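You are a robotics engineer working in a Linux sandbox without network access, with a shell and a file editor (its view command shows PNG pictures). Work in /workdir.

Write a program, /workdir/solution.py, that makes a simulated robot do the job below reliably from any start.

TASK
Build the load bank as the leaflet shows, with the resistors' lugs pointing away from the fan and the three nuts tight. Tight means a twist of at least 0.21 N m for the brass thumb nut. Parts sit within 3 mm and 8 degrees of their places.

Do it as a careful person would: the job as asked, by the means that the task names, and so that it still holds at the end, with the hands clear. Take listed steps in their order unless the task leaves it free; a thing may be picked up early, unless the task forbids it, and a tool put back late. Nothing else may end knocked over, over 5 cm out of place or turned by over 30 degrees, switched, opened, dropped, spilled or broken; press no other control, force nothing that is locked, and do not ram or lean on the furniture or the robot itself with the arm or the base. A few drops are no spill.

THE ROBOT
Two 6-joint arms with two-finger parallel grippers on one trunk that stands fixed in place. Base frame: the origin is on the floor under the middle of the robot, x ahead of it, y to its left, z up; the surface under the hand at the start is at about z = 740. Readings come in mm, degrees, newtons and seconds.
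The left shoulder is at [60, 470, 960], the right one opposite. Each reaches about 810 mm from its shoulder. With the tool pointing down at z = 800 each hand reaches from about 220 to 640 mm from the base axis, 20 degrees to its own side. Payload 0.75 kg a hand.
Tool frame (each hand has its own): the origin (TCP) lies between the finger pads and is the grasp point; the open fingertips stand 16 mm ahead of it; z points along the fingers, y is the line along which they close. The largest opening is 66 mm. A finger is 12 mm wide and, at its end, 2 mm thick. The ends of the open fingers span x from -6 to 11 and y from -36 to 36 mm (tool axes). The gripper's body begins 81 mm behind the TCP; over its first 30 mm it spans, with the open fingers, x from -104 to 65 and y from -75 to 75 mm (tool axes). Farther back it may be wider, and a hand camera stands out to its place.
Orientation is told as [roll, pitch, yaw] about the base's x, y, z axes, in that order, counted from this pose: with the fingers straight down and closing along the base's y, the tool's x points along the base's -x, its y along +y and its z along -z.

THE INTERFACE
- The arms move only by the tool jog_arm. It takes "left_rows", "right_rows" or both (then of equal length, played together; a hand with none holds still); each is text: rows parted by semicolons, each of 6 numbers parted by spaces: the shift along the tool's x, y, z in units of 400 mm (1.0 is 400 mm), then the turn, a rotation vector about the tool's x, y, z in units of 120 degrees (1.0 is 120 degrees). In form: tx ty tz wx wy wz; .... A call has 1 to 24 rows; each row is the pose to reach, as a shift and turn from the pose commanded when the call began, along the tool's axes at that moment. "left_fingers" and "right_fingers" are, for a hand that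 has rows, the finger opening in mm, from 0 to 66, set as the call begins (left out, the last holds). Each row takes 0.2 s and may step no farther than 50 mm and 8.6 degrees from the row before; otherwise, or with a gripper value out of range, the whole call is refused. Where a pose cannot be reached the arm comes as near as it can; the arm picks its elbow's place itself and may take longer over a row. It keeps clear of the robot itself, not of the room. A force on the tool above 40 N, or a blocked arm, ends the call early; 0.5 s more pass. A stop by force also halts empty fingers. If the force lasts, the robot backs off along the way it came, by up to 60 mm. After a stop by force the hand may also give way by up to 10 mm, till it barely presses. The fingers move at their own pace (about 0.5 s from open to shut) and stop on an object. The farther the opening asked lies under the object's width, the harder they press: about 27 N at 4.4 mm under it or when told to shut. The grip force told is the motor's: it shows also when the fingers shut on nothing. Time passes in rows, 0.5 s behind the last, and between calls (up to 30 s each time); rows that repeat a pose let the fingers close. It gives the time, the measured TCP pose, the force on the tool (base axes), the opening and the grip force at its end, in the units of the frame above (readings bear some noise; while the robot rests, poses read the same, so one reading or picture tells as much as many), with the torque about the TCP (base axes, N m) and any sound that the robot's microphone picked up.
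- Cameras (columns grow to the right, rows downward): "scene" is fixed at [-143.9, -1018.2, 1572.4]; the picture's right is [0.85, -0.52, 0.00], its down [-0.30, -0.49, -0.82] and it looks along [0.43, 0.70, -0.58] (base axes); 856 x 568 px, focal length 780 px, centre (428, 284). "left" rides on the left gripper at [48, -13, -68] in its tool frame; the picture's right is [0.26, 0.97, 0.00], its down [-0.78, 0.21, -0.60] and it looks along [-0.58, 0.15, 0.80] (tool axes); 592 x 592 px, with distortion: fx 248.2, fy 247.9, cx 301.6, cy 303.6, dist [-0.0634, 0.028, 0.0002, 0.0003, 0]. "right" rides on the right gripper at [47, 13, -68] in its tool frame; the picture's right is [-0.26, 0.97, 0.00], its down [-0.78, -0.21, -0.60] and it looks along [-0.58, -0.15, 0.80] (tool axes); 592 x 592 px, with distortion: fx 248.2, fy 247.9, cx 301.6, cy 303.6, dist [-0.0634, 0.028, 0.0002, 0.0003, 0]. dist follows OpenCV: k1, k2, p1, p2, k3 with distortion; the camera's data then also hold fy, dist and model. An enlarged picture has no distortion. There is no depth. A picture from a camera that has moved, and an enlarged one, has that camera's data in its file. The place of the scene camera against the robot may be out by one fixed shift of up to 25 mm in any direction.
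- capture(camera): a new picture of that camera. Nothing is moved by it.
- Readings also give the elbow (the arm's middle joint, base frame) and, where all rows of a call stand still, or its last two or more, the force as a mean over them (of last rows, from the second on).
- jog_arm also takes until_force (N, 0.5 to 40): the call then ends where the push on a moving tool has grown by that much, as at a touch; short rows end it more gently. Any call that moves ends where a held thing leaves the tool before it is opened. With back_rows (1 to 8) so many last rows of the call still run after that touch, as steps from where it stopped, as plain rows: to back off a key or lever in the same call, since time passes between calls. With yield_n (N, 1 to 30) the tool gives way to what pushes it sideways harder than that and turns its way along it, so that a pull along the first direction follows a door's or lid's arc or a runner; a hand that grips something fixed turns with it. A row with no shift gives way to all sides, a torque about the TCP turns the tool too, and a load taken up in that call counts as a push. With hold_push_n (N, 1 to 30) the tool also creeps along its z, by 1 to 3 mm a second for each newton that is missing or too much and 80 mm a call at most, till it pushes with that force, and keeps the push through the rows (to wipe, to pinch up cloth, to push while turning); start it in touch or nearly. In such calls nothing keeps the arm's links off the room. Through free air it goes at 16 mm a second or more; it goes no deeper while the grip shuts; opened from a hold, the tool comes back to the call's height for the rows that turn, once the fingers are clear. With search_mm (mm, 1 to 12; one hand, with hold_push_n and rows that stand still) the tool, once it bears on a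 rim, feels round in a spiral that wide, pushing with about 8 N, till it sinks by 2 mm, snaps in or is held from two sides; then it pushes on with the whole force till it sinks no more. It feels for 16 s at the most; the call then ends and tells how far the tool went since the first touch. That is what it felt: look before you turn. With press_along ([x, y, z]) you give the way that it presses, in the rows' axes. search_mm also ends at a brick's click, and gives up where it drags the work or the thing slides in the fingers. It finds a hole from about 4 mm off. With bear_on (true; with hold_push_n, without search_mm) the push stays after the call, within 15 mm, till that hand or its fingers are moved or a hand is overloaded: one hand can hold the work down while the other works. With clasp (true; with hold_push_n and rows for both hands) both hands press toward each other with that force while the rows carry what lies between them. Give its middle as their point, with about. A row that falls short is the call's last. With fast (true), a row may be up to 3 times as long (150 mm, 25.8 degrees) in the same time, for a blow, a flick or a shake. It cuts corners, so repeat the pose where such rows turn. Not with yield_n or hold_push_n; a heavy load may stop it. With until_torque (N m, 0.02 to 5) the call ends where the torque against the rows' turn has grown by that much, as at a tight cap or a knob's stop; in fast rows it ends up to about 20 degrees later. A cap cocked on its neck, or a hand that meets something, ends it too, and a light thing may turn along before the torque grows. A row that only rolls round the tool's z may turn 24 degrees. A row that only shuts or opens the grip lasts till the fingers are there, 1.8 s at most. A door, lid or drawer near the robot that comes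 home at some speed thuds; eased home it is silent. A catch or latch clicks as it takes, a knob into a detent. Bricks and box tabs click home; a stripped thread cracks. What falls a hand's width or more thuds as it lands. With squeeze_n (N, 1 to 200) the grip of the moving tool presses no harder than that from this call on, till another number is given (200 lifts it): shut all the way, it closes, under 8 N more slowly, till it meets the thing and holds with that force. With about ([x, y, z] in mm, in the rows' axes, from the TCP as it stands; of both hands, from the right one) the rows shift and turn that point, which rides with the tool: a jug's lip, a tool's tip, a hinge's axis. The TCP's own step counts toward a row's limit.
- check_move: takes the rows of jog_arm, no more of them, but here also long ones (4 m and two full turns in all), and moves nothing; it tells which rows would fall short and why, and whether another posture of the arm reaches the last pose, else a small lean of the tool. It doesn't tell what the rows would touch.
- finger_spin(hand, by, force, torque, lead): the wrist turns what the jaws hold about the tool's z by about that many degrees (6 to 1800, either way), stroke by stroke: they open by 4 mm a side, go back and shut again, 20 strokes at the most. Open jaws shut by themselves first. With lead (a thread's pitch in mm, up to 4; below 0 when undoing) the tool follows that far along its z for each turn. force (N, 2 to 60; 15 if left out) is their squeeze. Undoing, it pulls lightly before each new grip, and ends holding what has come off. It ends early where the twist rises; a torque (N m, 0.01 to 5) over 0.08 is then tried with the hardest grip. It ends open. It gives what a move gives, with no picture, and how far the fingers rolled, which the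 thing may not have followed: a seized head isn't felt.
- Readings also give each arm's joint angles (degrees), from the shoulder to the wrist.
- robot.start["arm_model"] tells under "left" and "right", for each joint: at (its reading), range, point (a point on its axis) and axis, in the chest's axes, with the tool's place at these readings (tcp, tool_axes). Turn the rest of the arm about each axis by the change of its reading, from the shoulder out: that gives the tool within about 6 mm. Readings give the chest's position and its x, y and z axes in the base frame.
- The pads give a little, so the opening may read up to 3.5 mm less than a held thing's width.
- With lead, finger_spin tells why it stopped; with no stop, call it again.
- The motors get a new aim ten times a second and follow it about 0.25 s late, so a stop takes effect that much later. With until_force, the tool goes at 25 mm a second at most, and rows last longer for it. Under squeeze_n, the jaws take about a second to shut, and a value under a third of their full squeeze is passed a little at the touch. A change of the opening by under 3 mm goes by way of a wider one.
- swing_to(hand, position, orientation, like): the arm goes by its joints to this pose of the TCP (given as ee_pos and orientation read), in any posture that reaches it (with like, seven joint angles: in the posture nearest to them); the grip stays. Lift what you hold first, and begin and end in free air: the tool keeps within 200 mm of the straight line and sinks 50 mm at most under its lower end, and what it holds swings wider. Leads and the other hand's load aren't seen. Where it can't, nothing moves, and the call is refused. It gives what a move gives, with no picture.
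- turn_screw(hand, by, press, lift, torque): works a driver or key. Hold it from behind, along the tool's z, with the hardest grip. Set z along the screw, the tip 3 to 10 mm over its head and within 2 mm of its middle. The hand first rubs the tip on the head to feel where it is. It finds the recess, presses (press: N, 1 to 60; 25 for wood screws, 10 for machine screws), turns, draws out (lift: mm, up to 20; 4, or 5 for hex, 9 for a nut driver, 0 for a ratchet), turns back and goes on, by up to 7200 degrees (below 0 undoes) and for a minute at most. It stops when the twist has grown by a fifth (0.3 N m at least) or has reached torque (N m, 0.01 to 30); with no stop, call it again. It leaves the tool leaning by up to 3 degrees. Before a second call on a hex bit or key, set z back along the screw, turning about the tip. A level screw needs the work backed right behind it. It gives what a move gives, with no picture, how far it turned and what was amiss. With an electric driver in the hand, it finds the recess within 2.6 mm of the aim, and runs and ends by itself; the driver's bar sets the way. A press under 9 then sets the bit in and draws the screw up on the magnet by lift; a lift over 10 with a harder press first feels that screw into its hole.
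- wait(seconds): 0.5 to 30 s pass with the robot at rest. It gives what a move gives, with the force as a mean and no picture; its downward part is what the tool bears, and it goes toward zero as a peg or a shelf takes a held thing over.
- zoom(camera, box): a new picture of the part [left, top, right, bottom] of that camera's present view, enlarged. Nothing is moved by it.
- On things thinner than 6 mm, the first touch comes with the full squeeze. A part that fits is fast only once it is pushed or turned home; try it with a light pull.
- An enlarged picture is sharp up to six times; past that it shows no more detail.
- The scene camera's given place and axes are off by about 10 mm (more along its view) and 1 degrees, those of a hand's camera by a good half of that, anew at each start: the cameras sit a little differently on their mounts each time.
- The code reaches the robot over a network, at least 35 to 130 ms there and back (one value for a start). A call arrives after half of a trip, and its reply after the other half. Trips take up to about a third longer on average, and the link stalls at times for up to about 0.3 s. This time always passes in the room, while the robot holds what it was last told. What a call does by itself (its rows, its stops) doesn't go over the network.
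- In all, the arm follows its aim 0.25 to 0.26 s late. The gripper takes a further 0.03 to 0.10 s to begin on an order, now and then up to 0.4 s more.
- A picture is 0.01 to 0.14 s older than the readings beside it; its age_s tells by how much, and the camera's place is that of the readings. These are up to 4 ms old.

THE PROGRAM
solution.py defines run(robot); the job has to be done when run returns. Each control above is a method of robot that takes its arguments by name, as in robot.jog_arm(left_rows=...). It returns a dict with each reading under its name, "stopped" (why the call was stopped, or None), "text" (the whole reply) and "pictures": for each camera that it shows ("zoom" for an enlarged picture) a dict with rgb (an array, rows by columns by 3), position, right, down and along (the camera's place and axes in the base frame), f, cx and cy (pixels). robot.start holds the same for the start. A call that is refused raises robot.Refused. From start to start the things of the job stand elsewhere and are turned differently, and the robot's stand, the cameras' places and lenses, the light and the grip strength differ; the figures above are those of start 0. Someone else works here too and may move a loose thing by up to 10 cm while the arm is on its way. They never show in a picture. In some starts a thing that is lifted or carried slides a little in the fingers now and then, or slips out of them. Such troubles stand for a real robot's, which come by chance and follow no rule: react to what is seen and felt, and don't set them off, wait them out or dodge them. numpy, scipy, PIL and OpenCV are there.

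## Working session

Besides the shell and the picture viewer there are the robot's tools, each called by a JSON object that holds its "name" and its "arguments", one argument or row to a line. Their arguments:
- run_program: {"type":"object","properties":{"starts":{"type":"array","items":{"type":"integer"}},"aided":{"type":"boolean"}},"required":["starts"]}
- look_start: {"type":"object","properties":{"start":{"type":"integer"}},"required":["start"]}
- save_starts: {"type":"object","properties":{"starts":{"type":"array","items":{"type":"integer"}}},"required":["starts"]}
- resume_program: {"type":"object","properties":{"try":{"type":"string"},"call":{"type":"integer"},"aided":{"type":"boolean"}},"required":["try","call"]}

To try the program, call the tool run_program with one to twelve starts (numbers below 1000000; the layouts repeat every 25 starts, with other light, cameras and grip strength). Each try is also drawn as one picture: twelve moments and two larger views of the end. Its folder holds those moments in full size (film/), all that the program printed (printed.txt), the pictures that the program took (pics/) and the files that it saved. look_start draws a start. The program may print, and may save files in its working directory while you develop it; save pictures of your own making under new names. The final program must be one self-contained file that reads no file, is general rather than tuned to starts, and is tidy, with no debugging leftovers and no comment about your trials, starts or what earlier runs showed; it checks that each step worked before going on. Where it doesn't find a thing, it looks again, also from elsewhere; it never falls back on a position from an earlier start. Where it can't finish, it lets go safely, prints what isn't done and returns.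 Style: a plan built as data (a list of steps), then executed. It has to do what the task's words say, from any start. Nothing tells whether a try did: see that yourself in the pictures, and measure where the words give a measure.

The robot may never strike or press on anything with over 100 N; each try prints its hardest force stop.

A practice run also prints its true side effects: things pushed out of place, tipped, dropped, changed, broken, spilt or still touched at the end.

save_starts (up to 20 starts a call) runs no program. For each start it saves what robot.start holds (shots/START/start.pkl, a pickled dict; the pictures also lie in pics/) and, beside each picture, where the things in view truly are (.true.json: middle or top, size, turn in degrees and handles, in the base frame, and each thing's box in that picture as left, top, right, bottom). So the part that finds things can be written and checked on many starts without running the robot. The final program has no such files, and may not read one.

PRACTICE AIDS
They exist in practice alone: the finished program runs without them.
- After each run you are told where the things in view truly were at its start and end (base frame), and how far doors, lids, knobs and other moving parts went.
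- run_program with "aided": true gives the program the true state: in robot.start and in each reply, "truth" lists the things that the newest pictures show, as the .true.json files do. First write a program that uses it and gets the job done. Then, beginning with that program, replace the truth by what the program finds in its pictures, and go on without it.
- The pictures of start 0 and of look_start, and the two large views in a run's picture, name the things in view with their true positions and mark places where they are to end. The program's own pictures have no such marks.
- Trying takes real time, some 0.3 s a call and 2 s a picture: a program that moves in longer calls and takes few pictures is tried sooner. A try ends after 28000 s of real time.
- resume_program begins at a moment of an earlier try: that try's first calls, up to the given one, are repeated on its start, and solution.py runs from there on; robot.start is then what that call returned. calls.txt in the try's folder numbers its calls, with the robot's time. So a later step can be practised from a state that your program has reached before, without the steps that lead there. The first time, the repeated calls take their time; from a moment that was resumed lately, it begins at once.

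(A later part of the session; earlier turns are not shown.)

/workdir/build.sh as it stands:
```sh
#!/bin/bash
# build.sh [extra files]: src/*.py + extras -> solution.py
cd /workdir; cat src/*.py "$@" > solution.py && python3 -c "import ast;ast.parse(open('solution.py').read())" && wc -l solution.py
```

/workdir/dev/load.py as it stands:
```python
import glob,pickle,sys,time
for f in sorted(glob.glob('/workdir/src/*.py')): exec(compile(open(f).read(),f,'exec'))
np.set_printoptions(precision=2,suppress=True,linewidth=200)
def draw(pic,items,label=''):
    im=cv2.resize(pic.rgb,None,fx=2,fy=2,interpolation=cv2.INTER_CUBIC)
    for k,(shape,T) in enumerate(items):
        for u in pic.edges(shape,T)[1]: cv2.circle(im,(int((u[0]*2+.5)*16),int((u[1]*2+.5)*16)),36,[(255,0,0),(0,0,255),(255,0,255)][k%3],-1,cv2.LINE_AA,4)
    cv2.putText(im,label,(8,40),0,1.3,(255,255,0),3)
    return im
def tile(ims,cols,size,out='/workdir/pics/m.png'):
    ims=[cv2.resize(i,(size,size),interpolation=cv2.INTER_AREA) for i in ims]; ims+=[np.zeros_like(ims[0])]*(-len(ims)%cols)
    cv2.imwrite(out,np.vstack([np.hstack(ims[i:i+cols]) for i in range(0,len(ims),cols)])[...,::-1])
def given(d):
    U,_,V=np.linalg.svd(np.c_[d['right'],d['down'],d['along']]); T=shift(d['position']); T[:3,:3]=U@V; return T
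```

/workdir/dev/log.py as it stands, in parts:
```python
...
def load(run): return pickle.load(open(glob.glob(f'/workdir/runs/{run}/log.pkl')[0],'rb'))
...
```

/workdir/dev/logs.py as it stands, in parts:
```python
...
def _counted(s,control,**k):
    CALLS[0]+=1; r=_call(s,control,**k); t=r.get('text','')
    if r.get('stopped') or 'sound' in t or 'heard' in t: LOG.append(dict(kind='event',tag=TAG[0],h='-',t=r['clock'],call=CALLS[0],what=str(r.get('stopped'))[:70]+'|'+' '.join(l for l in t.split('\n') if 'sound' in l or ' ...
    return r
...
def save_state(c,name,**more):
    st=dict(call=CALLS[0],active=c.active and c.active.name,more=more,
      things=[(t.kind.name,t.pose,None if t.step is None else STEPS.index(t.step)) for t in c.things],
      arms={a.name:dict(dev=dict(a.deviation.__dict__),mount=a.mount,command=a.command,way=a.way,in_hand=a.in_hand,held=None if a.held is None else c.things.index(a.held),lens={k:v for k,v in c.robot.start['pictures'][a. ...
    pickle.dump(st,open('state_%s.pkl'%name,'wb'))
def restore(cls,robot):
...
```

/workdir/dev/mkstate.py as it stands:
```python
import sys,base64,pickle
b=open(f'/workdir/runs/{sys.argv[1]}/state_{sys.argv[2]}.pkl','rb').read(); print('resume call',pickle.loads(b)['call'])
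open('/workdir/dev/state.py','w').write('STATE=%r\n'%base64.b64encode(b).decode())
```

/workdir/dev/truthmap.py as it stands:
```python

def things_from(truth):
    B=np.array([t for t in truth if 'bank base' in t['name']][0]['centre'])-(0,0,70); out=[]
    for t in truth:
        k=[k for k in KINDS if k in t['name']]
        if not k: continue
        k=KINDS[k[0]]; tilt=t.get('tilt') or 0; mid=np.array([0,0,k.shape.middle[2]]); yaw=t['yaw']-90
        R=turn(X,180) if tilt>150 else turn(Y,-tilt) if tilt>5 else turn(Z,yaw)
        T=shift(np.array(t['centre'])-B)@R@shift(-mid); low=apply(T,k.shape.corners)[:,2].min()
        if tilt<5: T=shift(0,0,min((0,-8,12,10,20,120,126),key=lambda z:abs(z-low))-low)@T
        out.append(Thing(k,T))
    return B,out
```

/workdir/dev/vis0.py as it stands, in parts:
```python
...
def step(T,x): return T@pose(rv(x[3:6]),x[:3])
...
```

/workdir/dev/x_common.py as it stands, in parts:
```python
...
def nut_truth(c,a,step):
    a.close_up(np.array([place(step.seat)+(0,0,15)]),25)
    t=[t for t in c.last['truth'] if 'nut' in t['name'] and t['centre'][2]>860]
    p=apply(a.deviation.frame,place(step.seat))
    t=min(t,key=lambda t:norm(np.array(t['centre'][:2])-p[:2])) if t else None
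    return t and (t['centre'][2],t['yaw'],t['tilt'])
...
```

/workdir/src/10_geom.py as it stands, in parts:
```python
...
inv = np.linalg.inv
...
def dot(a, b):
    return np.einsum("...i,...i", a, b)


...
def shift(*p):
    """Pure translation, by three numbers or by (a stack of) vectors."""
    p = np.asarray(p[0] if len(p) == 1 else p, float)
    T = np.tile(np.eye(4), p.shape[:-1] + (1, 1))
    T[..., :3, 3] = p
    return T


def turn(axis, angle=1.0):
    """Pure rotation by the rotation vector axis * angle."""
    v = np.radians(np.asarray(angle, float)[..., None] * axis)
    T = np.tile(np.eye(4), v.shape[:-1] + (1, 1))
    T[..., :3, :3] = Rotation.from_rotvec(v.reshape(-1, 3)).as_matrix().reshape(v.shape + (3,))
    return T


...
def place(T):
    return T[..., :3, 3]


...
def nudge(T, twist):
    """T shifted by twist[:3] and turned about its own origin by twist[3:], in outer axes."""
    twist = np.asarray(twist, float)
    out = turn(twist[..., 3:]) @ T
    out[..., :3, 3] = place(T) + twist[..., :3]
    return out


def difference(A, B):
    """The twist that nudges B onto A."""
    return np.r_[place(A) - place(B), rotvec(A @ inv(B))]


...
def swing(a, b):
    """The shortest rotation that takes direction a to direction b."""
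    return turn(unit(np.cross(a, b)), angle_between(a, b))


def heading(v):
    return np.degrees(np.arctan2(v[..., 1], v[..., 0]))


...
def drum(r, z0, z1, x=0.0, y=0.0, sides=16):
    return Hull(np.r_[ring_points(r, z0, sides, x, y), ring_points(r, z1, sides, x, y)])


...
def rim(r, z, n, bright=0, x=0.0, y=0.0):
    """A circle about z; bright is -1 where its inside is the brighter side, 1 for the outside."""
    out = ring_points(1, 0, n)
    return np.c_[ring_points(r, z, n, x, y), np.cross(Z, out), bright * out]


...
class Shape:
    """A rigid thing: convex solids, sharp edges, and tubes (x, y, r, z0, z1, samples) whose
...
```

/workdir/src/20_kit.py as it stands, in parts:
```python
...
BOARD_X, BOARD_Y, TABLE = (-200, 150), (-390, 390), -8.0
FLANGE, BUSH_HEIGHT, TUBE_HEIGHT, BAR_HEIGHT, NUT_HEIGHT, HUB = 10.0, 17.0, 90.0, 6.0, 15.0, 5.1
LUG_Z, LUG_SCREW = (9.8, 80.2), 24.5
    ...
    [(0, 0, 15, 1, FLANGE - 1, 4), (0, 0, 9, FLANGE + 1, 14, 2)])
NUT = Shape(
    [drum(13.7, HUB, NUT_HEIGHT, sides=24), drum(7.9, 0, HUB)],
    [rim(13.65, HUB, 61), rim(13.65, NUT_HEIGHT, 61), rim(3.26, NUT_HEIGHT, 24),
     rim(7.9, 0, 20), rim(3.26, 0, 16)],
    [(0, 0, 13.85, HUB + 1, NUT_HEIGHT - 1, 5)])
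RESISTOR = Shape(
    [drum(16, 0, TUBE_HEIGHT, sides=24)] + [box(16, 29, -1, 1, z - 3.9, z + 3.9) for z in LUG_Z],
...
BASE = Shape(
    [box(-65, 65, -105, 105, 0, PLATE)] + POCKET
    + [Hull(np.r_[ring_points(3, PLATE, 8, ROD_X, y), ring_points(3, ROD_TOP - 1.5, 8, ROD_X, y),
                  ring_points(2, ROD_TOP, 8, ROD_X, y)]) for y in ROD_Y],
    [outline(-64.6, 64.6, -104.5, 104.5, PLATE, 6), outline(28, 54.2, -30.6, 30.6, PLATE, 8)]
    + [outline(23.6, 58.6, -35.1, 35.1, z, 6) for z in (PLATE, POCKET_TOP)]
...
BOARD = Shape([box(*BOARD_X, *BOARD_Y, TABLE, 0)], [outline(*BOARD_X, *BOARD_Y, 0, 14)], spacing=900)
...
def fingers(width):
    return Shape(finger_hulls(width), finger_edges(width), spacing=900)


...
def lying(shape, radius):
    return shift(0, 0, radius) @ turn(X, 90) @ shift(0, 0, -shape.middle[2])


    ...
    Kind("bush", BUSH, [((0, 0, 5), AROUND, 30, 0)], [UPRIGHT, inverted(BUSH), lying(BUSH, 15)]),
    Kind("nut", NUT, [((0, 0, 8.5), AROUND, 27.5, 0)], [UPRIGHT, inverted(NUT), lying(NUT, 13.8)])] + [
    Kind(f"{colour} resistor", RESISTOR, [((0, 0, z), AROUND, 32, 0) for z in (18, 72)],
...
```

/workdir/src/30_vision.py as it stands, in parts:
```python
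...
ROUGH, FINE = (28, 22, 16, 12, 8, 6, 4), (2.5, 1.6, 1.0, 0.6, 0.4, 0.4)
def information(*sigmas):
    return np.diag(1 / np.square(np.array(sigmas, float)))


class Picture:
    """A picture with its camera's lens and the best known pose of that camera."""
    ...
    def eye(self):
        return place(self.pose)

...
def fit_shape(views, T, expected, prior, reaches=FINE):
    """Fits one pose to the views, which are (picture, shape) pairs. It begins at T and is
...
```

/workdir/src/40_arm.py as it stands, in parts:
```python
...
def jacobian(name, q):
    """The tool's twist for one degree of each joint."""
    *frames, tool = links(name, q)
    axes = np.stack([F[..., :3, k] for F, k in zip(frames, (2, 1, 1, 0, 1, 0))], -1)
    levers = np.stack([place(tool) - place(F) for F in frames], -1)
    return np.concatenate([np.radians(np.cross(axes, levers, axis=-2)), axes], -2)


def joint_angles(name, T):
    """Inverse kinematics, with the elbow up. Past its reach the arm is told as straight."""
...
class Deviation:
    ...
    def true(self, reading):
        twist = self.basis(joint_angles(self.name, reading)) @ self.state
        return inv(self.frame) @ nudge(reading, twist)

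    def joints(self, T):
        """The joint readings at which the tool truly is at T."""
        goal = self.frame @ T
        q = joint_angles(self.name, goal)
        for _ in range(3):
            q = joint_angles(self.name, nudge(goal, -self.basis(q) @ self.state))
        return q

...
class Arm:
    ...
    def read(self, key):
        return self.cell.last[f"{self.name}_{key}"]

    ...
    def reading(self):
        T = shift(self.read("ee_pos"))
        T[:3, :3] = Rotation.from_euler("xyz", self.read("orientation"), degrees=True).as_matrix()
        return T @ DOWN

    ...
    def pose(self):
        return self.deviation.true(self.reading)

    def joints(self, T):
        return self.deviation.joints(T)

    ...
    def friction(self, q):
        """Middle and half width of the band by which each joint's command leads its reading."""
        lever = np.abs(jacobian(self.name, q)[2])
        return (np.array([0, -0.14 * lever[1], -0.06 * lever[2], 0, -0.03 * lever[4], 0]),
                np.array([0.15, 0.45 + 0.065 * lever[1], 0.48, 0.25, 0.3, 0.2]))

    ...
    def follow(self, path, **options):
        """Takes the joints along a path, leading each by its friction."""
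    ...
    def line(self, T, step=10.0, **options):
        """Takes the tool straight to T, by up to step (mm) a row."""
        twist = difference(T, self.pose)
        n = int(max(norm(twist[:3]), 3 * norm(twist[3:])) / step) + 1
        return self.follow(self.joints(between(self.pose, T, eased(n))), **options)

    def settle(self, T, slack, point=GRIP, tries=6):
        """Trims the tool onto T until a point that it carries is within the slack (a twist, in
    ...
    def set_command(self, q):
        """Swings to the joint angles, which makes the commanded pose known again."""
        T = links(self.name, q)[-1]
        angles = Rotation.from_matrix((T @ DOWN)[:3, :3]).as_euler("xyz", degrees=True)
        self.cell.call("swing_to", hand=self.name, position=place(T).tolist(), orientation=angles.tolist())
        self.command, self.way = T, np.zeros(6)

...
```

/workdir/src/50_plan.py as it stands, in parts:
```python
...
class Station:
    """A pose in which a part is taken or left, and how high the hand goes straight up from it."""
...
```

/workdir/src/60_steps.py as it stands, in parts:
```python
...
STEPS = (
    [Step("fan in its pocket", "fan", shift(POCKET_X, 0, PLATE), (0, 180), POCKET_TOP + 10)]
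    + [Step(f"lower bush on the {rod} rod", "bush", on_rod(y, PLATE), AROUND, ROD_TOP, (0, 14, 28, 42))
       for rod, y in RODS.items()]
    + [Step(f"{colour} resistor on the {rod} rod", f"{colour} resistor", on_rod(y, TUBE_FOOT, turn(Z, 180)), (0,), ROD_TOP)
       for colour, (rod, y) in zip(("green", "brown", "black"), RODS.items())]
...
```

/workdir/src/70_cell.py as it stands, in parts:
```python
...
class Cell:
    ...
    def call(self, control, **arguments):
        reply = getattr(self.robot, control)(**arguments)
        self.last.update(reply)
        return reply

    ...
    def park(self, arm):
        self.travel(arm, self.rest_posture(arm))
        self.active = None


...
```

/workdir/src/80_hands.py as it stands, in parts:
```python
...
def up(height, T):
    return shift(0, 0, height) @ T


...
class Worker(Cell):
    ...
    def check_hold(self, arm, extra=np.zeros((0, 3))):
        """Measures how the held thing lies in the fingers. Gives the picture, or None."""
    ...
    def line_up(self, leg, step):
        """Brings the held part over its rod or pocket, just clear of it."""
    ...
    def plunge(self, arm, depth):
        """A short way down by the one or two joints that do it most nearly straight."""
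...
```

```bash
cd /workdir; python3 dev/log.py 011_start3 '' 'fan'; python3 dev/log.py 011_start3 '' 'lower bush on the m'; python3 dev/log.py 011_start5 event;  python3 dev/log.py 011_start1 event
```

```text
## fan in its pocket
38 47 r leg [15. 15.] seat
44 55 r register q1.00 n20 [ 0.2  0.2  0.3  0.  -0.1 -0.1]
46 55 r sight q0.99 [ 0.2 -0.3  1.   0.1 -0.2 -0.2]
51 61 r at grasp [-0.5  1.   0.3  0.1  0.2  0.1] F[-22. -12.  -2.]
52 62 r shut w23.8 f33.0
55 64 r hold q0.74 [ 5.1  1.5 -6.1 -0.5 21.2 -1. ]
57 65 - event call=43 what=stopped in row 1 (right hand): the held thing left the tool; the comma|
60 65 r register q1.00 n13 [ 0.7  0.8 -0.2  0.   0.1  0.1]
62 65 r hold q0.77 [ 2.1 -1.4  7.2  1.   1.4  0.2]
63 65 r register q0.00 n0 [ 0.  0.  0.  0. -0. -0.]
75 98 r lined up [ 1.   0.1  2.9 -0.2 -0.6  0.2] F[11.  6. -4.]
77 98 r hold q0.29 [ 23.9  -0.2 -10.1  -0.1  24.5   1.5]
79 100 r plunge [ 2.6  0.5 -3.6 -0.1 -0.6  0.3] F[-16. -10.   3.]
81 100 r hold q0.40 [ 19.1   0.8 -12.3  -0.5  27.4   0.7]
83 104 r descend [ 2.7  1.4  7.7  0.4 -1.3 -0. ] F[4. 3. 3.]
85 104 r hold q0.59 [ 0.4 -0.4 -5.1  0.3 12.8 -1.1]
89 108 r register q0.95 n105 [ 0.8 -0.2  1.2  0.  -0.  -0.1]
91 108 r sight q0.36 [ 0.3  8.  -0.7  1.4  1.4  1. ]
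## lower bush on the middle rod
151 168 l leg [23. 22.] seat
155 173 l register q1.00 n31 [ 0.7  0.1  0.   0.1 -0.3  0.2]
157 173 l sight q0.87 [ 0.1  0.3  0.2 -0.1  0.   0. ]
168 186 l at grasp [-0.6 -0.6 -1.1  0.3 -0.   0.1] F[-7.  7.  2.]
169 187 l shut w28.6 f32.6
172 189 l hold q0.91 [-0.1  0.  -0.3 -0.1  0.   0.2]
176 195 l register q0.93 n234 [-0.1 -1.2  0.1 -0.  -0.  -0.1]
178 195 l hold q0.90 [ 0.1  0.   0.1 -0.  -0.  -0. ]
179 195 l register q0.99 n68 [ 0.  -0.   0.1 -0.   0.  -0. ]
191 209 l lined up [ 2.3  1.6 -2.1  0.5  1.1 -0. ] F[ 11. -12.  -1.]
193 209 l hold q0.89 [ 0.  0. -0. -0.  0.  0.]
195 211 l plunge [ 2.7 -2.2 -2.9 -0.6  0.1  0.1] F[-18.  22.   6.]
197 211 l hold q0.90 [-0. -0.  0.  0.  0. -0.]
199 213 l descend [ 6.  -2.2 29.  -2.4 -1.4  0.3] F[ 14. -15.  15.]
201 213 l hold q0.89 [ 0.5 -0.  -0.4  0.2  4.  -0.3]
202 215 - event call=144 what=None|heard: thud
206 218 l register q0.92 n234 [-0.6 -0.5 -1.4  0.1  0.1 -0.1]
208 218 l sight q0.04 [ 2.  -0.9 -6.6 -0.1  0.1  0. ]
## nut tight on the right rod
673 780 - event call=463 what=stopped in row 10 (right hand): the torque grew by the amount asked; t|
## nut tight on the right rod
666 773 - event call=454 what=stopped in row 21 (right hand): the torque grew by the amount asked; t|
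```

View /workdir/runs/011_start3/film.png

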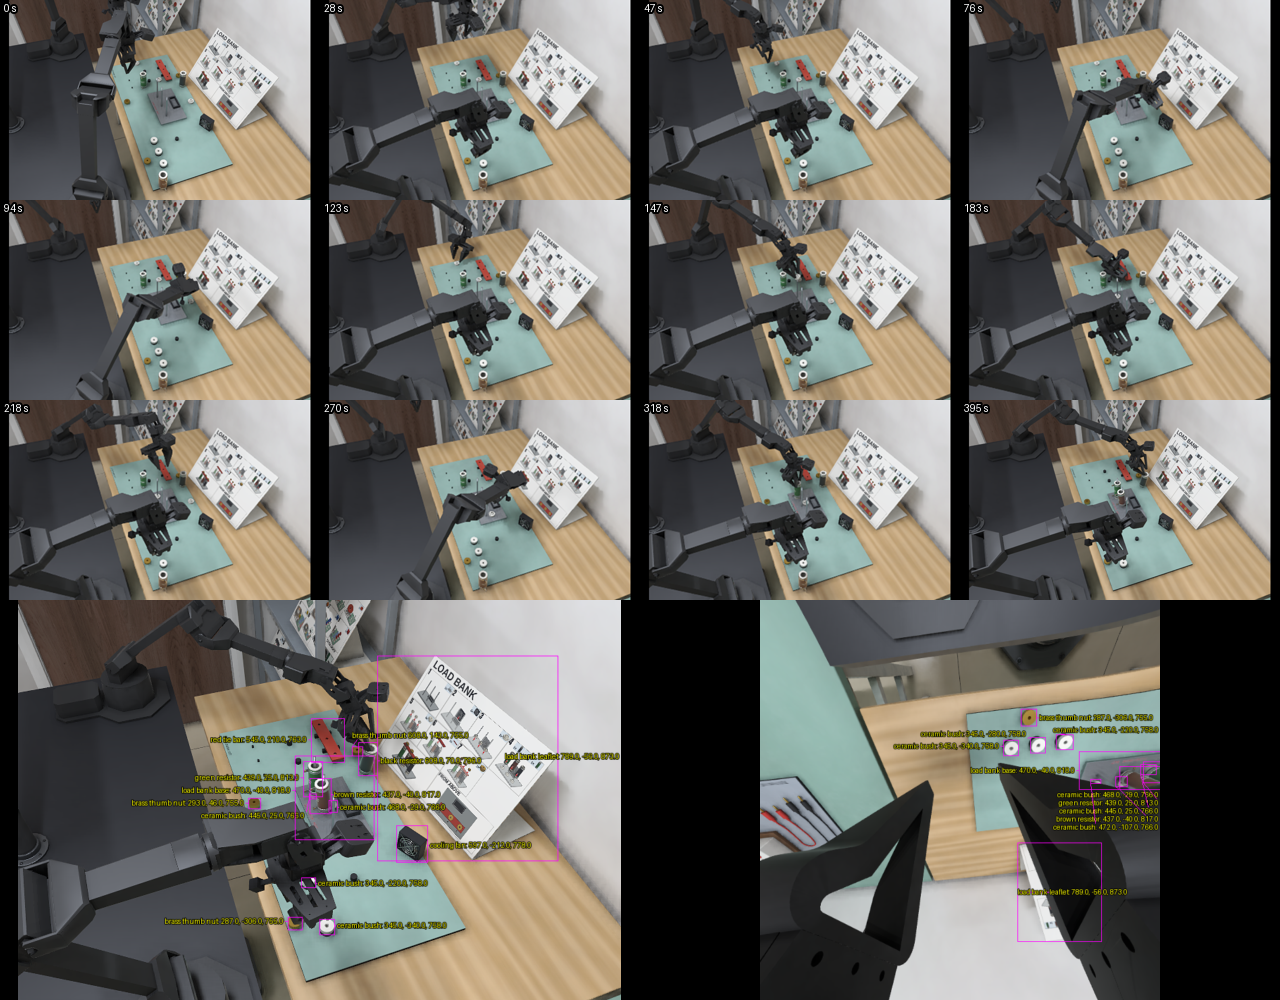

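```bash
cd /workdir; for r in 010_start1 010_start12 011_start1 011_start5; do python3 dev/log.py $r hold,shut fan | sed -n 2,4p; done; cat > dev/trims.py <<'E'
exec(open('/workdir/dev/log.py').read())
L=load(sys.argv[1]); a,b=int(sys.argv[2]),int(sys.argv[3])
for i in range(a,b+1):
    e=L[i]
    if e['kind'] in('trim','follow'):
        q=joint_angles(e['h'],e['reading']); c=joint_angles(e['h'],e['command'])
        if e['kind']=='trim': print(i,'want',e['step'].round(2),'got',(q-e['before']).round(2),'lead',(c-q).round(2))
        else: print(i,'follow q',q.round(1),'err',(q-e['goal']).round(2),'lead',(c-q).round(2))
E
python3 dev/trims.py 011_start3 152 195; cat > dev/a27.py <<'E'
exec(open('/workdir/dev/log.py').read())
L=load('011_start3'); P=[L[i] for i in (43,45,54,59,61)]+[e for e in L if e['kind']=='picture'][-1:]
tile([e['data']['rgb'] for e in P],3,520)
E
python3 dev/a27.py; python3 dev/log.py 011_start3 '' black
```

```text
55 68 r shut w24.2 f30.3
58 70 r hold q0.99 [ 0.2  0.1 -0.3  0.   0.4 -0. ]
64 73 r hold q0.97 [-0.1  0.   0.1  0.   0.  -0. ]
50 60 r shut w24.2 f33.3
53 62 r hold q0.87 [-1.4 -0.7 -2.9  0.9  0.2 -0.2]
59 66 r hold q0.80 [-0.  0. -0. -0. -0.  0.]
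53 65 r shut w24.1 f30.3
56 67 r hold q0.98 [-0.9 -0.3  0.1  0.4 -0.8 -0. ]
62 71 r hold q0.96 [-0.   0.  -0.1  0.  -0.1 -0. ]
51 60 r shut w24.4 f21.6
54 62 r hold q0.89 [ 0.4  0.7 -0.2 -0.9 -0.3  0.2]
60 66 r hold q0.82 [-0.2  0.   0.1 -0.  -0.1 -0. ]
153 follow q [-44.6  44.4  73.4  26.6  59.5 -88.5] err [ 0.3   0.68 -0.35 -0.45  0.13  0.22] lead [-0.15 -0.93  0.53  0.7  -0.43 -0.42]
158 follow q [-44.6  46.8  73.9  27.7  56.8 -90.1] err [ 0.22  0.75 -0.51 -0.39  0.17  0.39] lead [-0.37 -1.    0.7   0.64 -0.47 -0.59]
159 want [ 0.   -0.59  0.   -0.47  0.28  0.43] got [ 0.2  -0.06  0.09 -1.17  0.45  1.2 ] lead [-0.2  -2.9  -0.38  0.45  0.14 -0.56]
160 want [ 0.   -0.64  0.    0.18 -0.36 -0.28] got [ 0.19 -0.01 -0.07 -0.04 -0.62  0.04] lead [-0.19 -3.05 -0.22  0.47 -0.04 -0.52]
161 want [-0.6  -0.43  0.    1.41  0.6  -1.38] got [-0.22  0.03 -0.12  0.81  0.65 -1.08] lead [-0.54 -2.98 -0.17  0.92  0.25 -0.57]
162 follow q [-44.6  48.5  74.6  28.7  54.5 -91.8] err [ 0.22  0.25  0.09 -0.21  0.1   0.01] lead [-0.37 -0.5   0.11  0.46 -0.4  -0.21]
163 want [-0.61  0.    0.    1.57  0.   -1.3 ] got [-0.41  0.1  -0.13  1.23 -0.23 -1.17] lead [-0.36 -1.4  -0.16  0.59  0.22 -0.32]
164 want [-0.28  0.    0.    0.5   0.37 -0.27] got [-0.01  0.04 -0.07 -0.05  0.58 -0.06] lead [-0.42 -1.35 -0.21  0.8   0.09 -0.41]
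165 want [-0.32  0.    0.    0.67  0.   -0.35] got [-0.03 -0.02 -0.05 -0.03  0.07  0.01] lead [-0.51 -1.29 -0.23  1.01 -0.08 -0.63]
166 want [ 0.    0.    0.    0.   -0.36  0.35] got [ 0.06 -0.01  0.01 -0.08 -0.71  0.28] lead [-0.06 -1.3  -0.3   0.08  0.06  0.41]
167 want [ 0.    0.    0.   -0.17  0.28  0.28] got [ 0.01  0.01 -0.07 -0.65  0.34  0.6 ] lead [-0.01 -1.32 -0.22  0.23  0.24 -0.11]
170 follow q [-44.6  44.4  73.6  26.9  59.2 -88.8] err [ 0.19  0.78 -0.36 -0.44  0.15  0.24] lead [-0.04 -3.15 -0.42  0.19  0.15 -0.04]
174 follow q [-50.2  49.3  42.   -8.3  68.7  23.8] err [ 0.26  0.02  0.49 -0.4  -0.57 -0.09] lead [-0.4  -0.51 -0.4   0.15  0.23  0.29]
180 follow q [-50.3  50.3  42.9  -8.4  67.7  24.4] err [ 0.2   0.53 -0.   -0.26  0.04  0.11] lead [-0.35 -0.91  0.1   0.37 -0.38  0.09]
181 want [ 0.   -0.51  0.   -0.37  0.    0.31] got [ 0.05 -0.09  0.04 -0.52  0.16  0.14] lead [-0.05 -3.14 -0.42 -0.1  -0.19  0.37]
182 want [ 0.   -0.54  0.    0.    0.    0.31] got [ 0.17 -0.02 -0.16 -0.15  0.24  0.19] lead [-0.17 -3.32 -0.22  0.15 -0.28  0.32]
183 want [ 0.   -0.31  0.   -0.4  -0.26  0.42] got [ 0.15  0.02 -0.22 -0.51 -0.24  0.31] lead [-0.15 -3.19 -0.16 -0.14 -0.35  0.31]
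184 want [ 0.    0.    0.   -0.39  0.    0.39] got [ 0.11 -0.06  0.09 -0.48 -0.26  0.2 ] lead [-0.11 -1.49 -0.47 -0.16  0.22  0.39]
185 want [ 0.    0.    0.   -0.26  0.33  0.49] got [ 0.07  0.02 -0.69 -0.42  1.32  0.47] lead [-0.07 -1.58  0.31 -0.1  -0.72  0.22]
186 want [ 0.    0.    0.    0.   -0.22  0.  ] got [ 0.11  0.09 -0.62 -0.24 -0.02  0.02] lead [-0.11 -1.64  0.24  0.24 -0.54 -0.02]
187 want [0.   0.38 0.   0.   0.3  0.  ] got [ 0.08  1.04 -0.38 -0.08  0.8  -0.01] lead [-0.08 -1.05 -0.01  0.08 -0.16  0.01]
188 want [ 0.   -0.56  0.   -0.13  0.    0.25] got [ 0.11 -0.08  0.24 -0.48 -0.27  0.31] lead [-0.11 -3.2  -0.62  0.09  0.24  0.14]
189 want [ 0.   -0.51  0.    0.    0.    0.  ] got [ 0.16 -0.03 -0.63 -0.12  0.4   0.27] lead [-0.16 -3.28  0.25  0.12 -0.43 -0.27]
190 want [-1.08 -0.36  0.    2.99  0.   -2.  ] got [-0.74 -0.08 -0.04  2.71 -0.   -1.86] lead [-0.48 -3.14 -0.34  0.53 -0.03 -0.34]
194 want [ 0.    1.21  0.    0.   -0.35  0.  ] got [ 0.19  0.88 -0.99 -0.5  -0.23  0.16] lead [-0.19 -0.05  0.6   0.5  -0.46 -0.16]
## black resistor on the right rod
382 384 l leg [30. 30.][-150.  -55.    0.]
388 395 l register q0.64 n39 [-0.1  0.2 -0.2  0.2 -0.2  0.1]
390 395 l sight q0.34 [-2.4 -8.6  3.9  0.7 -0.3 -0.9]
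```

View /workdir/pics/m.png

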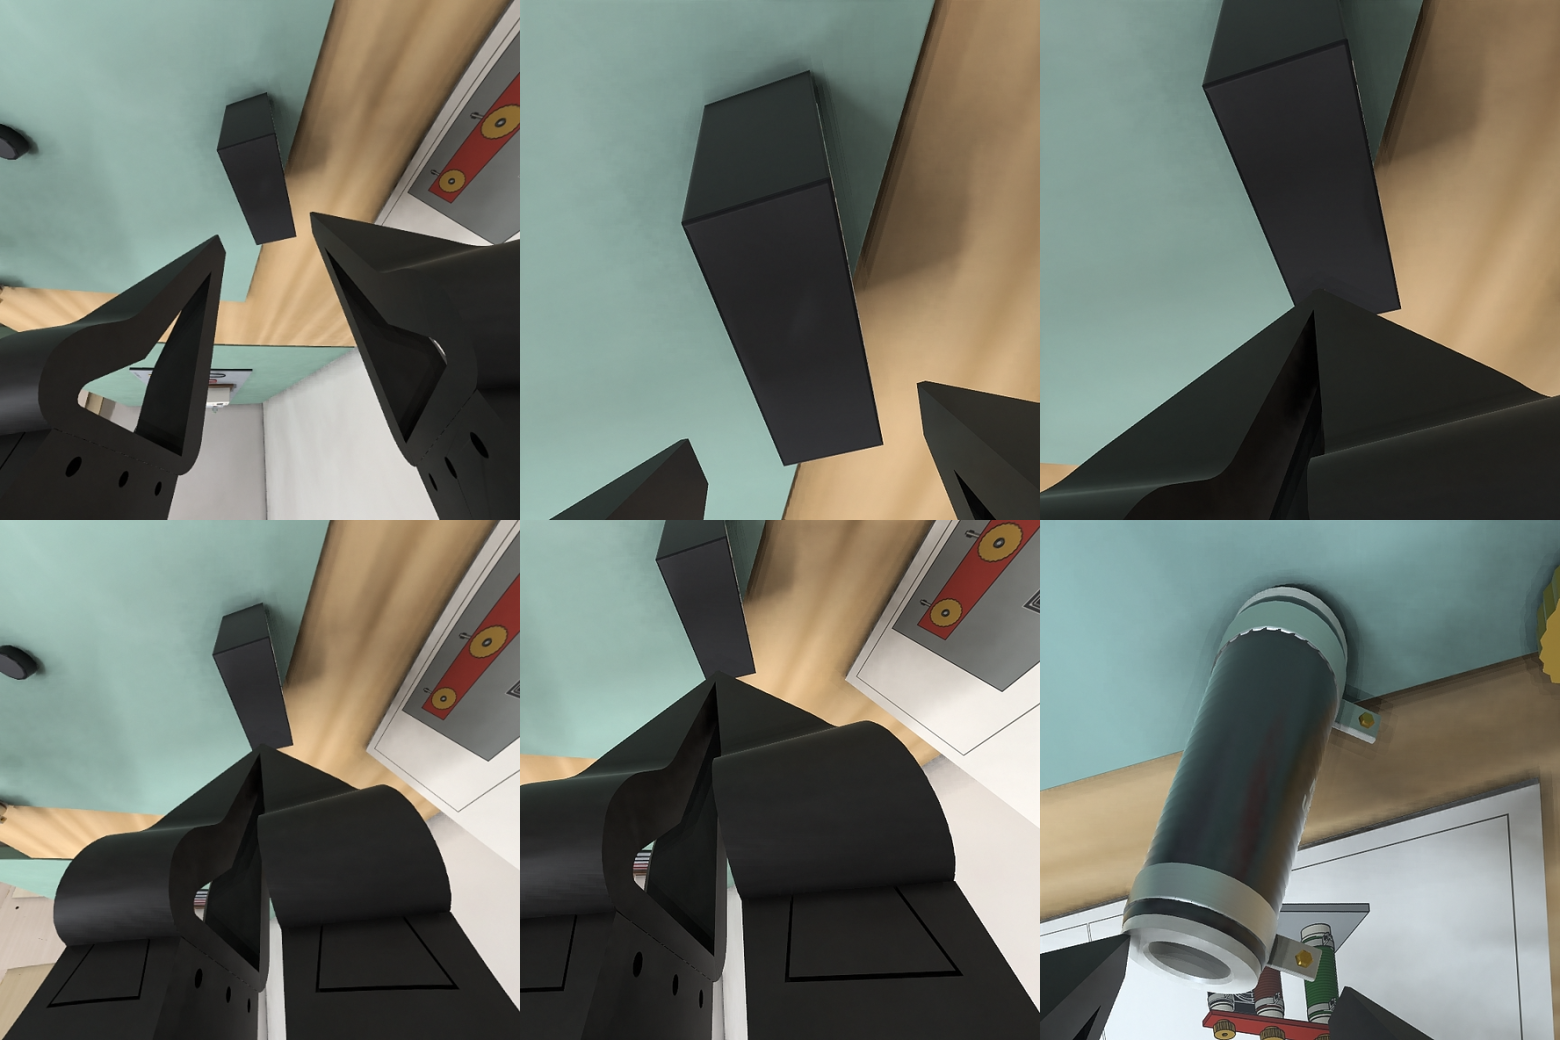

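```bash
cd /workdir; cat > dev/a28.py <<'E'
exec(open('/workdir/dev/log.py').read())
for run in('010_start1','011_start1','010_start3','011_start3','010_start5','011_start5','010_start12'):
    L=load(run)
    for h in('left','right'):
        R=[]; prev=None
        for e in L:
            if e['h']!=h or e['kind'] not in('follow','trim'): continue
            q=joint_angles(h,e['reading']); c=joint_angles(h,e['command'])
            if e['kind']=='follow' and not e['stop'] and 'nut' not in e['tag']: R.append(np.r_[c-q,e['way'],np.abs(jacobian(h,q)[2]),e['F'][2]])
        R=np.array(R)
        if len(R)<25: continue
        s='%s %s n%d '%(run,h[0],len(R))
        for j in range(5):
            s+='| '
            for d in(-1,1):
                m=R[:,6+j]*d>.99; y=R[m,j]
                if j in(1,2):
                    x=R[m,12+j]; x0=(8,4.5)[j-1]; k=np.polyfit(x-x0,y,1); s+='%.2f%+.2fx(%.2f) '%(k[1],k[0],np.std(y-np.polyval(k,x-x0)))
                else: s+='%.2f(%.2f) '%(np.median(y),y.std())
        print(s)
E
python3 dev/a28.py
```

```text
010_start1 r n43 | -0.14(0.11) 0.16(0.10) | -2.40-0.23x(0.29) -0.19-0.09x(0.20) | -0.90+0.03x(0.39) 0.36-0.16x(0.26) | -0.15(0.51) 0.33(0.28) | -0.32(0.24) 0.01(0.30) 
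011_start1 l n34 | -0.14(0.11) 0.20(0.17) | -2.45-0.27x(0.23) -0.12-0.06x(0.17) | -0.71-0.06x(0.53) 0.13-0.17x(0.57) | -0.17(0.37) 0.00(0.24) | -0.29(0.41) 0.27(0.30) 
011_start1 r n90 | -0.11(0.09) 0.17(0.08) | -2.39-0.22x(0.31) -0.21-0.08x(0.25) | -0.95-0.07x(0.29) 0.25-0.11x(0.32) | -0.23(0.25) 0.14(0.18) | -0.27(0.26) 0.29(0.20) 
011_start3 l n37 | -0.35(0.14) -0.11(0.14) | -2.16-0.10x(0.88) -0.61+0.03x(0.47) | -0.65-0.29x(0.87) 0.32+0.04x(0.35) | 0.10(0.30) 0.67(0.29) | -0.38(0.19) 0.13(0.48) 
011_start3 r n32 | -0.11(1.62) 0.15(0.70) | -1.47-0.46x(1.82) 0.72+0.35x(2.30) | -3.72-0.04x(4.10) -1.24-0.23x(2.88) | -0.68(3.00) 0.04(1.64) | -0.22(2.32) 1.35(3.08) 
010_start5 l n35 | -0.12(0.09) 0.09(0.14) | -2.37-0.24x(0.28) -0.19-0.11x(0.21) | -0.75-0.02x(0.22) 0.03+0.07x(0.28) | -0.34(0.22) 0.12(0.20) | -0.30(0.29) 0.30(0.22) 
011_start5 l n45 | -0.12(0.07) 0.04(0.09) | -2.38-0.24x(0.23) -0.19-0.06x(0.22) | -0.66-0.07x(0.37) 0.12-0.04x(0.42) | -0.23(0.25) 0.15(0.26) | -0.32(0.36) 0.31(0.33) 
011_start5 r n82 | -0.00(0.21) 0.16(0.09) | -2.38-0.25x(0.20) -0.16-0.08x(0.20) | -0.79-0.04x(0.33) 0.08+0.04x(0.20) | -0.15(0.24) 0.19(0.28) | -0.32(0.22) 0.10(0.26) 
010_start12 r n42 | -0.15(0.12) 0.22(0.08) | -2.58-0.28x(0.12) -0.10-0.10x(0.13) | -0.79-0.08x(0.24) 0.06+0.01x(0.28) | -0.05(0.15) 0.19(0.20) | -0.32(0.24) 0.26(0.20) 
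```

```bash
cd /workdir; cat > dev/a29.py <<'E'
exec(open('/workdir/dev/log.py').read())
R=[]
for run in('009_start1','010_start1','011_start1','010_start3','010_start5','011_start5','010_start12'):
    L=load(run); prev={}
    for e in L:
        if e['kind'] not in('follow','trim'): continue
        h=e['h']; q=joint_angles(h,e['reading']); c=joint_angles(h,e['command'])
        if e['kind']=='trim' and h in prev and np.abs(e['step']).max()<1.05: R.append([e['step'],q-e['before'],c-e['before'],prev[h],np.broadcast_to(e['extra'],6)])
        prev[h]=c-q
R=np.array(R); print(len(R))
for j in range(6):
    want,got,lead,before,extra=R[:,:,j].T; m=want==0
    s='j%d idle n%d mean %.2f sd %.2f p(>.2) %.2f'%(j,m.sum(),got[m].mean(),got[m].std(),np.mean(np.abs(got[m])>.2))
    print(s)
    for d in(-1,1):
        s='    %+d '%d
        for a,b in((0,.15),(.15,.25),(.25,.4),(.4,.6),(.6,1.1)):
            m=(want*d>a)&(want*d<=b)
            if m.sum()>3: s+='| n%d %.2f>%.2f(%.2f) stuck%.0f%% '%(m.sum(),want[m].mean()*d,got[m].mean()*d,got[m].std(),100*np.mean(got[m]*d<.3*want[m]*d))
        print(s)
L=load('011_start5'); last=None
for i,e in enumerate(L):
    if e['kind']=='register' and e['count']>150 and 'dist' in L[i-1].get('data',{}):
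        w=L[i-1]; p=Picture(w['data'],inv(e['fit'])@w['pose']@w['mount']); p.blockers=[(fingers(w['w']),inv(e['fit'])@w['pose'],1.5)]
        a=fit_shape([(p,BASE)],np.eye(4),np.eye(4),information(3,3,.2,.05,.05,1)); b=fit_shape([(p,BOARD)],np.eye(4),np.eye(4),information(3,3,.2,.05,.05,1),(4,)+FINE)
        if b.count>30: print('%.0f %s'%(e['t'],e['tag'][:12]),difference(a.pose,b.pose)[[0,1,5]].round(1),end='; ')
E
python3 dev/a29.py; echo; for s in 0 2 4 6 7 9 10 11; do python3 - <<E
import json,glob
T={}
for f in glob.glob('/workdir/shots/$s/pics/*.true.json'):
    for t in json.load(open(f))['things']: T[(t['name'],tuple(t['centre']))]=t
B=[t for t in T.values() if 'bank base' in t['name']][0]['centre']
print($s,[(t['name'][:9],t['centre'][0]-B[0],t['centre'][1]-B[1],t['centre'][2]-748,t['tilt']) for t in T.values() if t.get('tilt') and 2<t['tilt']<170])
E
done
```

```text
314
j0 idle n310 mean -0.00 sd 0.03 p(>.2) 0.00
    -1 
    +1 
j1 idle n198 mean -0.00 sd 0.07 p(>.2) 0.03
    -1 | n36 0.20>0.05(0.05) stuck64% | n53 0.32>0.05(0.07) stuck83% | n13 0.47>0.07(0.06) stuck85% | n6 0.69>0.17(0.07) stuck83% 
    +1 | n5 0.19>0.23(0.06) stuck0% 
j2 idle n289 mean 0.01 sd 0.20 p(>.2) 0.17
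    -1 | n5 0.34>0.51(0.31) stuck20% | n4 0.44>0.65(0.62) stuck25% 
    +1 | n4 0.34>0.51(0.44) stuck25% | n4 0.68>0.91(0.42) stuck0% 
j3 idle n155 mean -0.02 sd 0.14 p(>.2) 0.09
    -1 | n22 0.20>0.30(0.18) stuck14% | n22 0.32>0.35(0.25) stuck14% | n15 0.48>0.52(0.29) stuck13% 
    +1 | n4 0.14>0.08(0.07) stuck25% | n42 0.19>0.27(0.21) stuck17% | n28 0.33>0.33(0.25) stuck21% | n17 0.49>0.37(0.27) stuck18% | n5 0.78>0.54(0.36) stuck40% 
j4 idle n166 mean 0.02 sd 0.22 p(>.2) 0.27
    -1 | n34 0.20>0.24(0.25) stuck24% | n37 0.32>0.38(0.20) stuck11% | n20 0.47>0.47(0.15) stuck0% | n4 0.70>0.77(0.36) stuck0% 
    +1 | n22 0.21>0.25(0.22) stuck23% | n22 0.33>0.39(0.27) stuck14% | n7 0.47>0.61(0.19) stuck0% 
j5 idle n125 mean -0.00 sd 0.15 p(>.2) 0.12
    -1 | n33 0.19>0.27(0.23) stuck21% | n39 0.31>0.34(0.23) stuck21% | n18 0.48>0.45(0.25) stuck0% | n12 0.76>0.68(0.31) stuck8% 
    +1 | n24 0.20>0.35(0.21) stuck8% | n30 0.34>0.43(0.26) stuck13% | n22 0.50>0.55(0.28) stuck9% | n9 0.80>0.73(0.32) stuck0% 
28  [-5.7  8.4 -0.2]; 35  [ 0.   0.1 -0. ]; 38  [-0.2  0.5  0.1]; 44  [-0.4  0.4 -0. ]; 109 lower bush o [-0.1 -0.7 -0. ]; 132 lower bush o [-0.2 -0.7  0. ]; 157 lower bush o [ 0.2  0.2 -0. ]; 174 lower bush o [0.2 0.1 0. ]; 195 lower bush o [-0.1 -0.3  0.1]; 218 lower bush o [-0.  -0.4  0.1]; 275 green resist [ 0.  -0.2  0. ]; 283 brown resist [-0.3  0.  -0.1]; 295 brown resist [ 0.1 -0.1 -0. ]; 316 brown resist [ 0.   0.2 -0. ]; 375 black resist [ 0.   0.1 -0. ]; 394 black resist [ 0.1  0.2 -0.1]; 440 upper bush o [-0.  -0.2 -0. ]; 479 upper bush o [-0.4 -0.  -0. ]; 499 upper bush o [ 0. -0.  0.]; 512 upper bush o [ 0.1 -0.1 -0. ]; 
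0 [('brass thu', -208.0, -19.0, 3.0, 40)]
2 [('brass thu', -207.0, 21.0, 4.0, 47)]
4 [('brass thu', -210.0, -59.0, 3.0, 30)]
6 [('brass thu', -221.0, -147.0, 6.0, 90)]
7 [('ceramic b', -211.0, 275.0, 5.0, 20)]
9 [('ceramic b', -215.0, -86.0, 4.0, 17), ('brass thu', -206.0, 129.0, 4.0, 51)]
10 [('ceramic b', -214.0, -51.0, 5.0, 17), ('ceramic b', -212.0, 348.0, 5.0, 18)]
11 [('ceramic b', -207.0, -4.0, 6.0, 26), ('black res', -203.0, 447.0, 5.0, 90), ('brass thu', -207.0, 198.0, 4.0, 47)]
```

```bash
cd /workdir; python3 - <<'E'
s=open('src/40_arm.py').read()
s=s.replace("-0.14 * lever[1], -0.06 * lever[2]","-0.163 * lever[1], -0.07 * lever[2]").replace("0.45 + 0.065 * lever[1]","0.46 + 0.083 * lever[1]")
open('src/40_arm.py','w').write(s)
s=open('dev/logs.py').read()
s=s.replace("str(r.get('stopped'))[:70]","str(r.get('stopped'))[:260]")
open('dev/logs.py','w').write(s)
E
cat > dev/e9.py <<'E'

@logged
def run(robot):
    c,_=restore(Worker,robot); a=c.active; step=STEPS[-1]; TAG[0]='nut'
    for k in range(3):
        z=place(a.pose@a.in_hand)[2]
        if z<135: break
        print('sunk',c.plunge(a,z-132),place(a.pose@a.in_hand))
    axis=shift(place(step.seat)); T0=a.pose; pose=T0@a.in_hand
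    T0=shift(np.r_[place(step.seat)[:2],134])@swing(pose[:3,2],Z)@shift(-place(pose))@T0
    at=lambda y,dz=0:shift(0,0,dz)@axis@turn(Z,y)@inv(axis)@T0
    lo,hi=-110,180; y=0; dz=-.5; tight=0
    def tq(): return -np.dot(a.read('wrist_torque'),a.reading[:3,2])
    for k in range(12):
        out=[]; fine=tight>0
        while y>lo:
            y2=max(lo,y-(6 if fine else 36)); dz-=(y-y2)/360*(not fine)
            a.follow(np.array([a.joints(at(v,dz)) for v in np.linspace(y,y2,int((y-y2)/7.5)+2)[1:]])); y=y2
            fine|=tq()>.13; out.append('%.2f'%tq())
            if fine:
                tight+=1
                if tight%5==1: out.append('[%d w%.1f %s]'%(y,a.width,nut_truth(c,a,step)[1]))
                if tight in(26,52): break
        F=np.round(a.read('force')); e=difference(a.pose,at(y,dz))[:3].round(1); a.fingers(37); a.held=None
        print(k,' '.join(out),F,e,nut_truth(c,a,step))
        if tight>=52: break
        a.follow(np.array([a.joints(at(v,dz)) for v in np.linspace(y,hi,int((hi-y)/7.5)+2)[1:]])); y=hi
        if tight: T0=T0@shift(-2.7,0,2); print('centred')
        a.settle(at(y,dz),(.6,.6,1.5,2,2,5),tries=4); a.fingers(0)
    r=c.call('jog_arm',**{a.name+'_rows':'0 0 0 0 0 0',a.name+'_fingers':0})
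    print(a.follow(np.array([a.joints(at(y-3*v,dz)) for v in range(1,20)]),until_torque=.1),tq(),a.q)
    q=a.q; p=a.pose; a.set_command(q+a.friction(q)[0]); print(difference(a.pose,p),c.last['clock'],c.last['text'][:200])
    a.fingers(40); a.line(up(40,a.pose)); c.park(a)
E
python3 dev/mkstate.py 011_start5 lined; ./build.sh dev/logs.py dev/truthmap.py dev/x_common.py dev/state.py dev/e9.py
```

```text
resume call 404
1567 solution.py
```

{"name": "resume_program", "arguments": {
  "try": "011_start5",
  "call": 404,
  "aided": true
}}

```text
start 5: the program ran to its end; ended at 673 s after 93 calls; force stops 0; side effects: none; picture: runs/012_start5/film.png
truly, at the start (base frame, mm): ceramic bush middle [494.0, 26.0, 756.0], turned 157.0 degrees; ceramic bush middle [345.0, -320.0, 758.0], turned 180.0 degrees; green resistor middle [407.0, 241.0, 793.0], turned 157.0 degrees; ceramic bush middle [319.0, 138.0, 756.0], turned 65.0 degrees; ceramic bush middle [345.0, -380.0, 758.0], turned 180.0 degrees; brown resistor middle [308.0, -260.0, 793.0], turned -115.0 degrees; ceramic bush middle [350.0, 197.0, 756.0], turned -105.0 degrees; ceramic bush middle [345.0, -440.0, 758.0], turned 180.0 degrees; black resistor middle [607.0, 46.0, 793.0], turned 94.0 degrees; red tie bar middle [545.0, 110.0, 763.0], turned -90.0 degrees; cooling fan middle [501.0, -293.0, 778.0], turned -138.0 degrees; brass thumb nut middle [277.0, 54.0, 755.0], turned -167.0 degrees; brass thumb nut middle [601.0, -230.0, 755.0], turned -125.0 degrees; brass thumb nut middle [499.0, -435.0, 755.0], turned -9.0 degrees; load bank kit board middle [445.0, -140.0, 750.0], turned -90.0 degrees; load bank base middle [470.0, -140.0, 818.0], turned -90.0 degrees
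truly, at the end (base frame, mm): ceramic bush middle [444.0, -75.0, 766.0], turned 135.0 degrees; ceramic bush middle [445.0, -75.0, 859.0], turned 180.0 degrees; green resistor middle [437.0, -75.0, 813.0], turned -91.0 degrees; ceramic bush middle [444.0, -141.0, 766.0], turned -15.0 degrees; ceramic bush middle [445.0, -141.0, 859.0], turned 180.0 degrees; brown resistor middle [438.0, -141.0, 813.0], turned -89.0 degrees; ceramic bush middle [445.0, -206.0, 766.0], turned -15.0 degrees; ceramic bush middle [445.0, -206.0, 859.0], turned -180.0 degrees; black resistor middle [438.0, -206.0, 813.0], turned -90.0 degrees; red tie bar middle [446.0, -139.0, 871.0], turned -90.0 degrees; cooling fan middle [511.0, -141.0, 788.0], turned -90.0 degrees; brass thumb nut middle [445.0, -205.0, 886.0], turned -17.0 degrees; brass thumb nut middle [601.0, -230.0, 755.0], turned -125.0 degrees; brass thumb nut middle [499.0, -435.0, 755.0], turned -9.0 degrees
sunk 1.9049327473516087 [-23.78 -64.14 141.84]
sunk 0.001612484571182904 [-23.24 -63.84 141.85]
sunk -0.1904762737775627 [-22.18 -63.59 142.05]
0 0.01 0.01 -0.02 0.14 [-110 w25.7 -16.0] [13. 12.  5.] [ 1.   1.9 -0.1] (887.0, -16.0, 0)
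centred
1 0.06 0.03 0.12 0.09 0.02 [150 w26.5 -46.0] 0.03 0.08 0.09 0.08 0.10 [120 w26.5 -75.0] 0.10 0.11 0.01 0.08 0.09 [90 w26.5 -105.0] 0.06 0.09 0.11 0.10 0.09 [60 w26.5 -135.0] 0.09 0.12 0.14 0.09 0.08 [30 w26.5 -165.0] [21. 14. -1.] [ 0.6 -0.1 -0.4] (887.0, -165.0, 0)
centred
2 -0.00 0.09 0.08 0.13 0.06 [150 w26.4 166.0] 0.08 0.12 0.09 0.07 0.13 [120 w26.4 135.0] 0.14 0.02 0.06 0.09 0.11 [90 w26.4 106.0] 0.11 0.10 0.08 0.07 0.08 [60 w26.4 75.0] 0.07 0.05 0.08 0.07 0.11 [30 w26.4 46.0] 0.10 [14. 10. -1.] [-0.4 -0.4  0. ] (886.0, 39.0, 0)
None 0.04602380614857513 [33.15 25.28 85.79  3.07 67.68 65.55]
[ 0.    0.01 -0.    0.03 -0.14  0.  ] 667.0 clock: 667.0
left_ee_pos: [265.4, 442.2, 1070.4]
left_orientation: [0.3, -0.1, -7.8]
left_force: [-0.3, 0.1, -0.7]
left_wrist_torque: [-0.01, 0.04, 0.0]
left_width: 42.5
left_gripper_force: 0.1
left_j
```

```bash
cd /workdir; python3 - <<'E'
s=open('src/20_kit.py').read()
a=s.index("NUT = Shape("); b=s.index("RESISTOR = Shape(")
s=s[:a]+'''NUT = Shape(
    [drum(14, HUB, NUT_HEIGHT, sides=24), drum(8, 0, HUB)],
    [rim(14, HUB, 61), rim(14, NUT_HEIGHT, 61), rim(3.35, NUT_HEIGHT, 24), rim(8, 0, 20), rim(3.35, 0, 16)],
    [(0, 0, 14.2, HUB + 1, NUT_HEIGHT - 1, 5)])
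'''+s[b:]
s=s.replace("15.0, 5.1","15.0, 5.0").replace("AROUND, 27.5, 0)","AROUND, 28, 0)").replace("lying(NUT, 13.8)","lying(NUT, 14)")
open('src/20_kit.py','w').write(s)
s=open('dev/e9.py').read()
s=s.replace("""    for k in range(3):
        z=""","""    class l: arm=a; station=Station(step.seat)
    l.station.pose=nudge(step.seat,(0,0,0,0,0,heading((a.pose@a.in_hand)[:3,0]))); old=a.in_hand; c.line_up(l,step); print(difference(a.in_hand,old),place(a.pose@a.in_hand))
    for k in range(2):
        z=""").replace("print('sunk',c.plunge(a,z-132),place(a.pose@a.in_hand))","print('sunk',c.plunge(a,z-132),place(a.pose@a.in_hand)); old=a.in_hand; c.check_hold(a); print(difference(a.in_hand,old))")
s=s.replace("fine|=tq()>.13","fine|=tq()>.19").replace("if tight: T0=T0@shift(-2.7,0,2); print('centred')","if tight: T0=T0@shift(-2,0,2); print('centred')").replace("    r=c.call('jog_arm',**{a.name+'_rows':'0 0 0 0 0 0',a.name+'_fingers':0})\n","    a.fingers(0)\n").replace(",c.last['text'][:200]","").replace("        if tight>=52: break\n","        if k==6: save_state(c,'near',T0=T0,y=y,dz=dz)\n        if tight>=52: break\n").replace("in(26,52)","in(30,52)")
open('dev/e9.py','w').write(s)
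E
./build.sh dev/logs.py dev/truthmap.py dev/x_common.py dev/state.py dev/e9.py
```

```text
1569 solution.py
```

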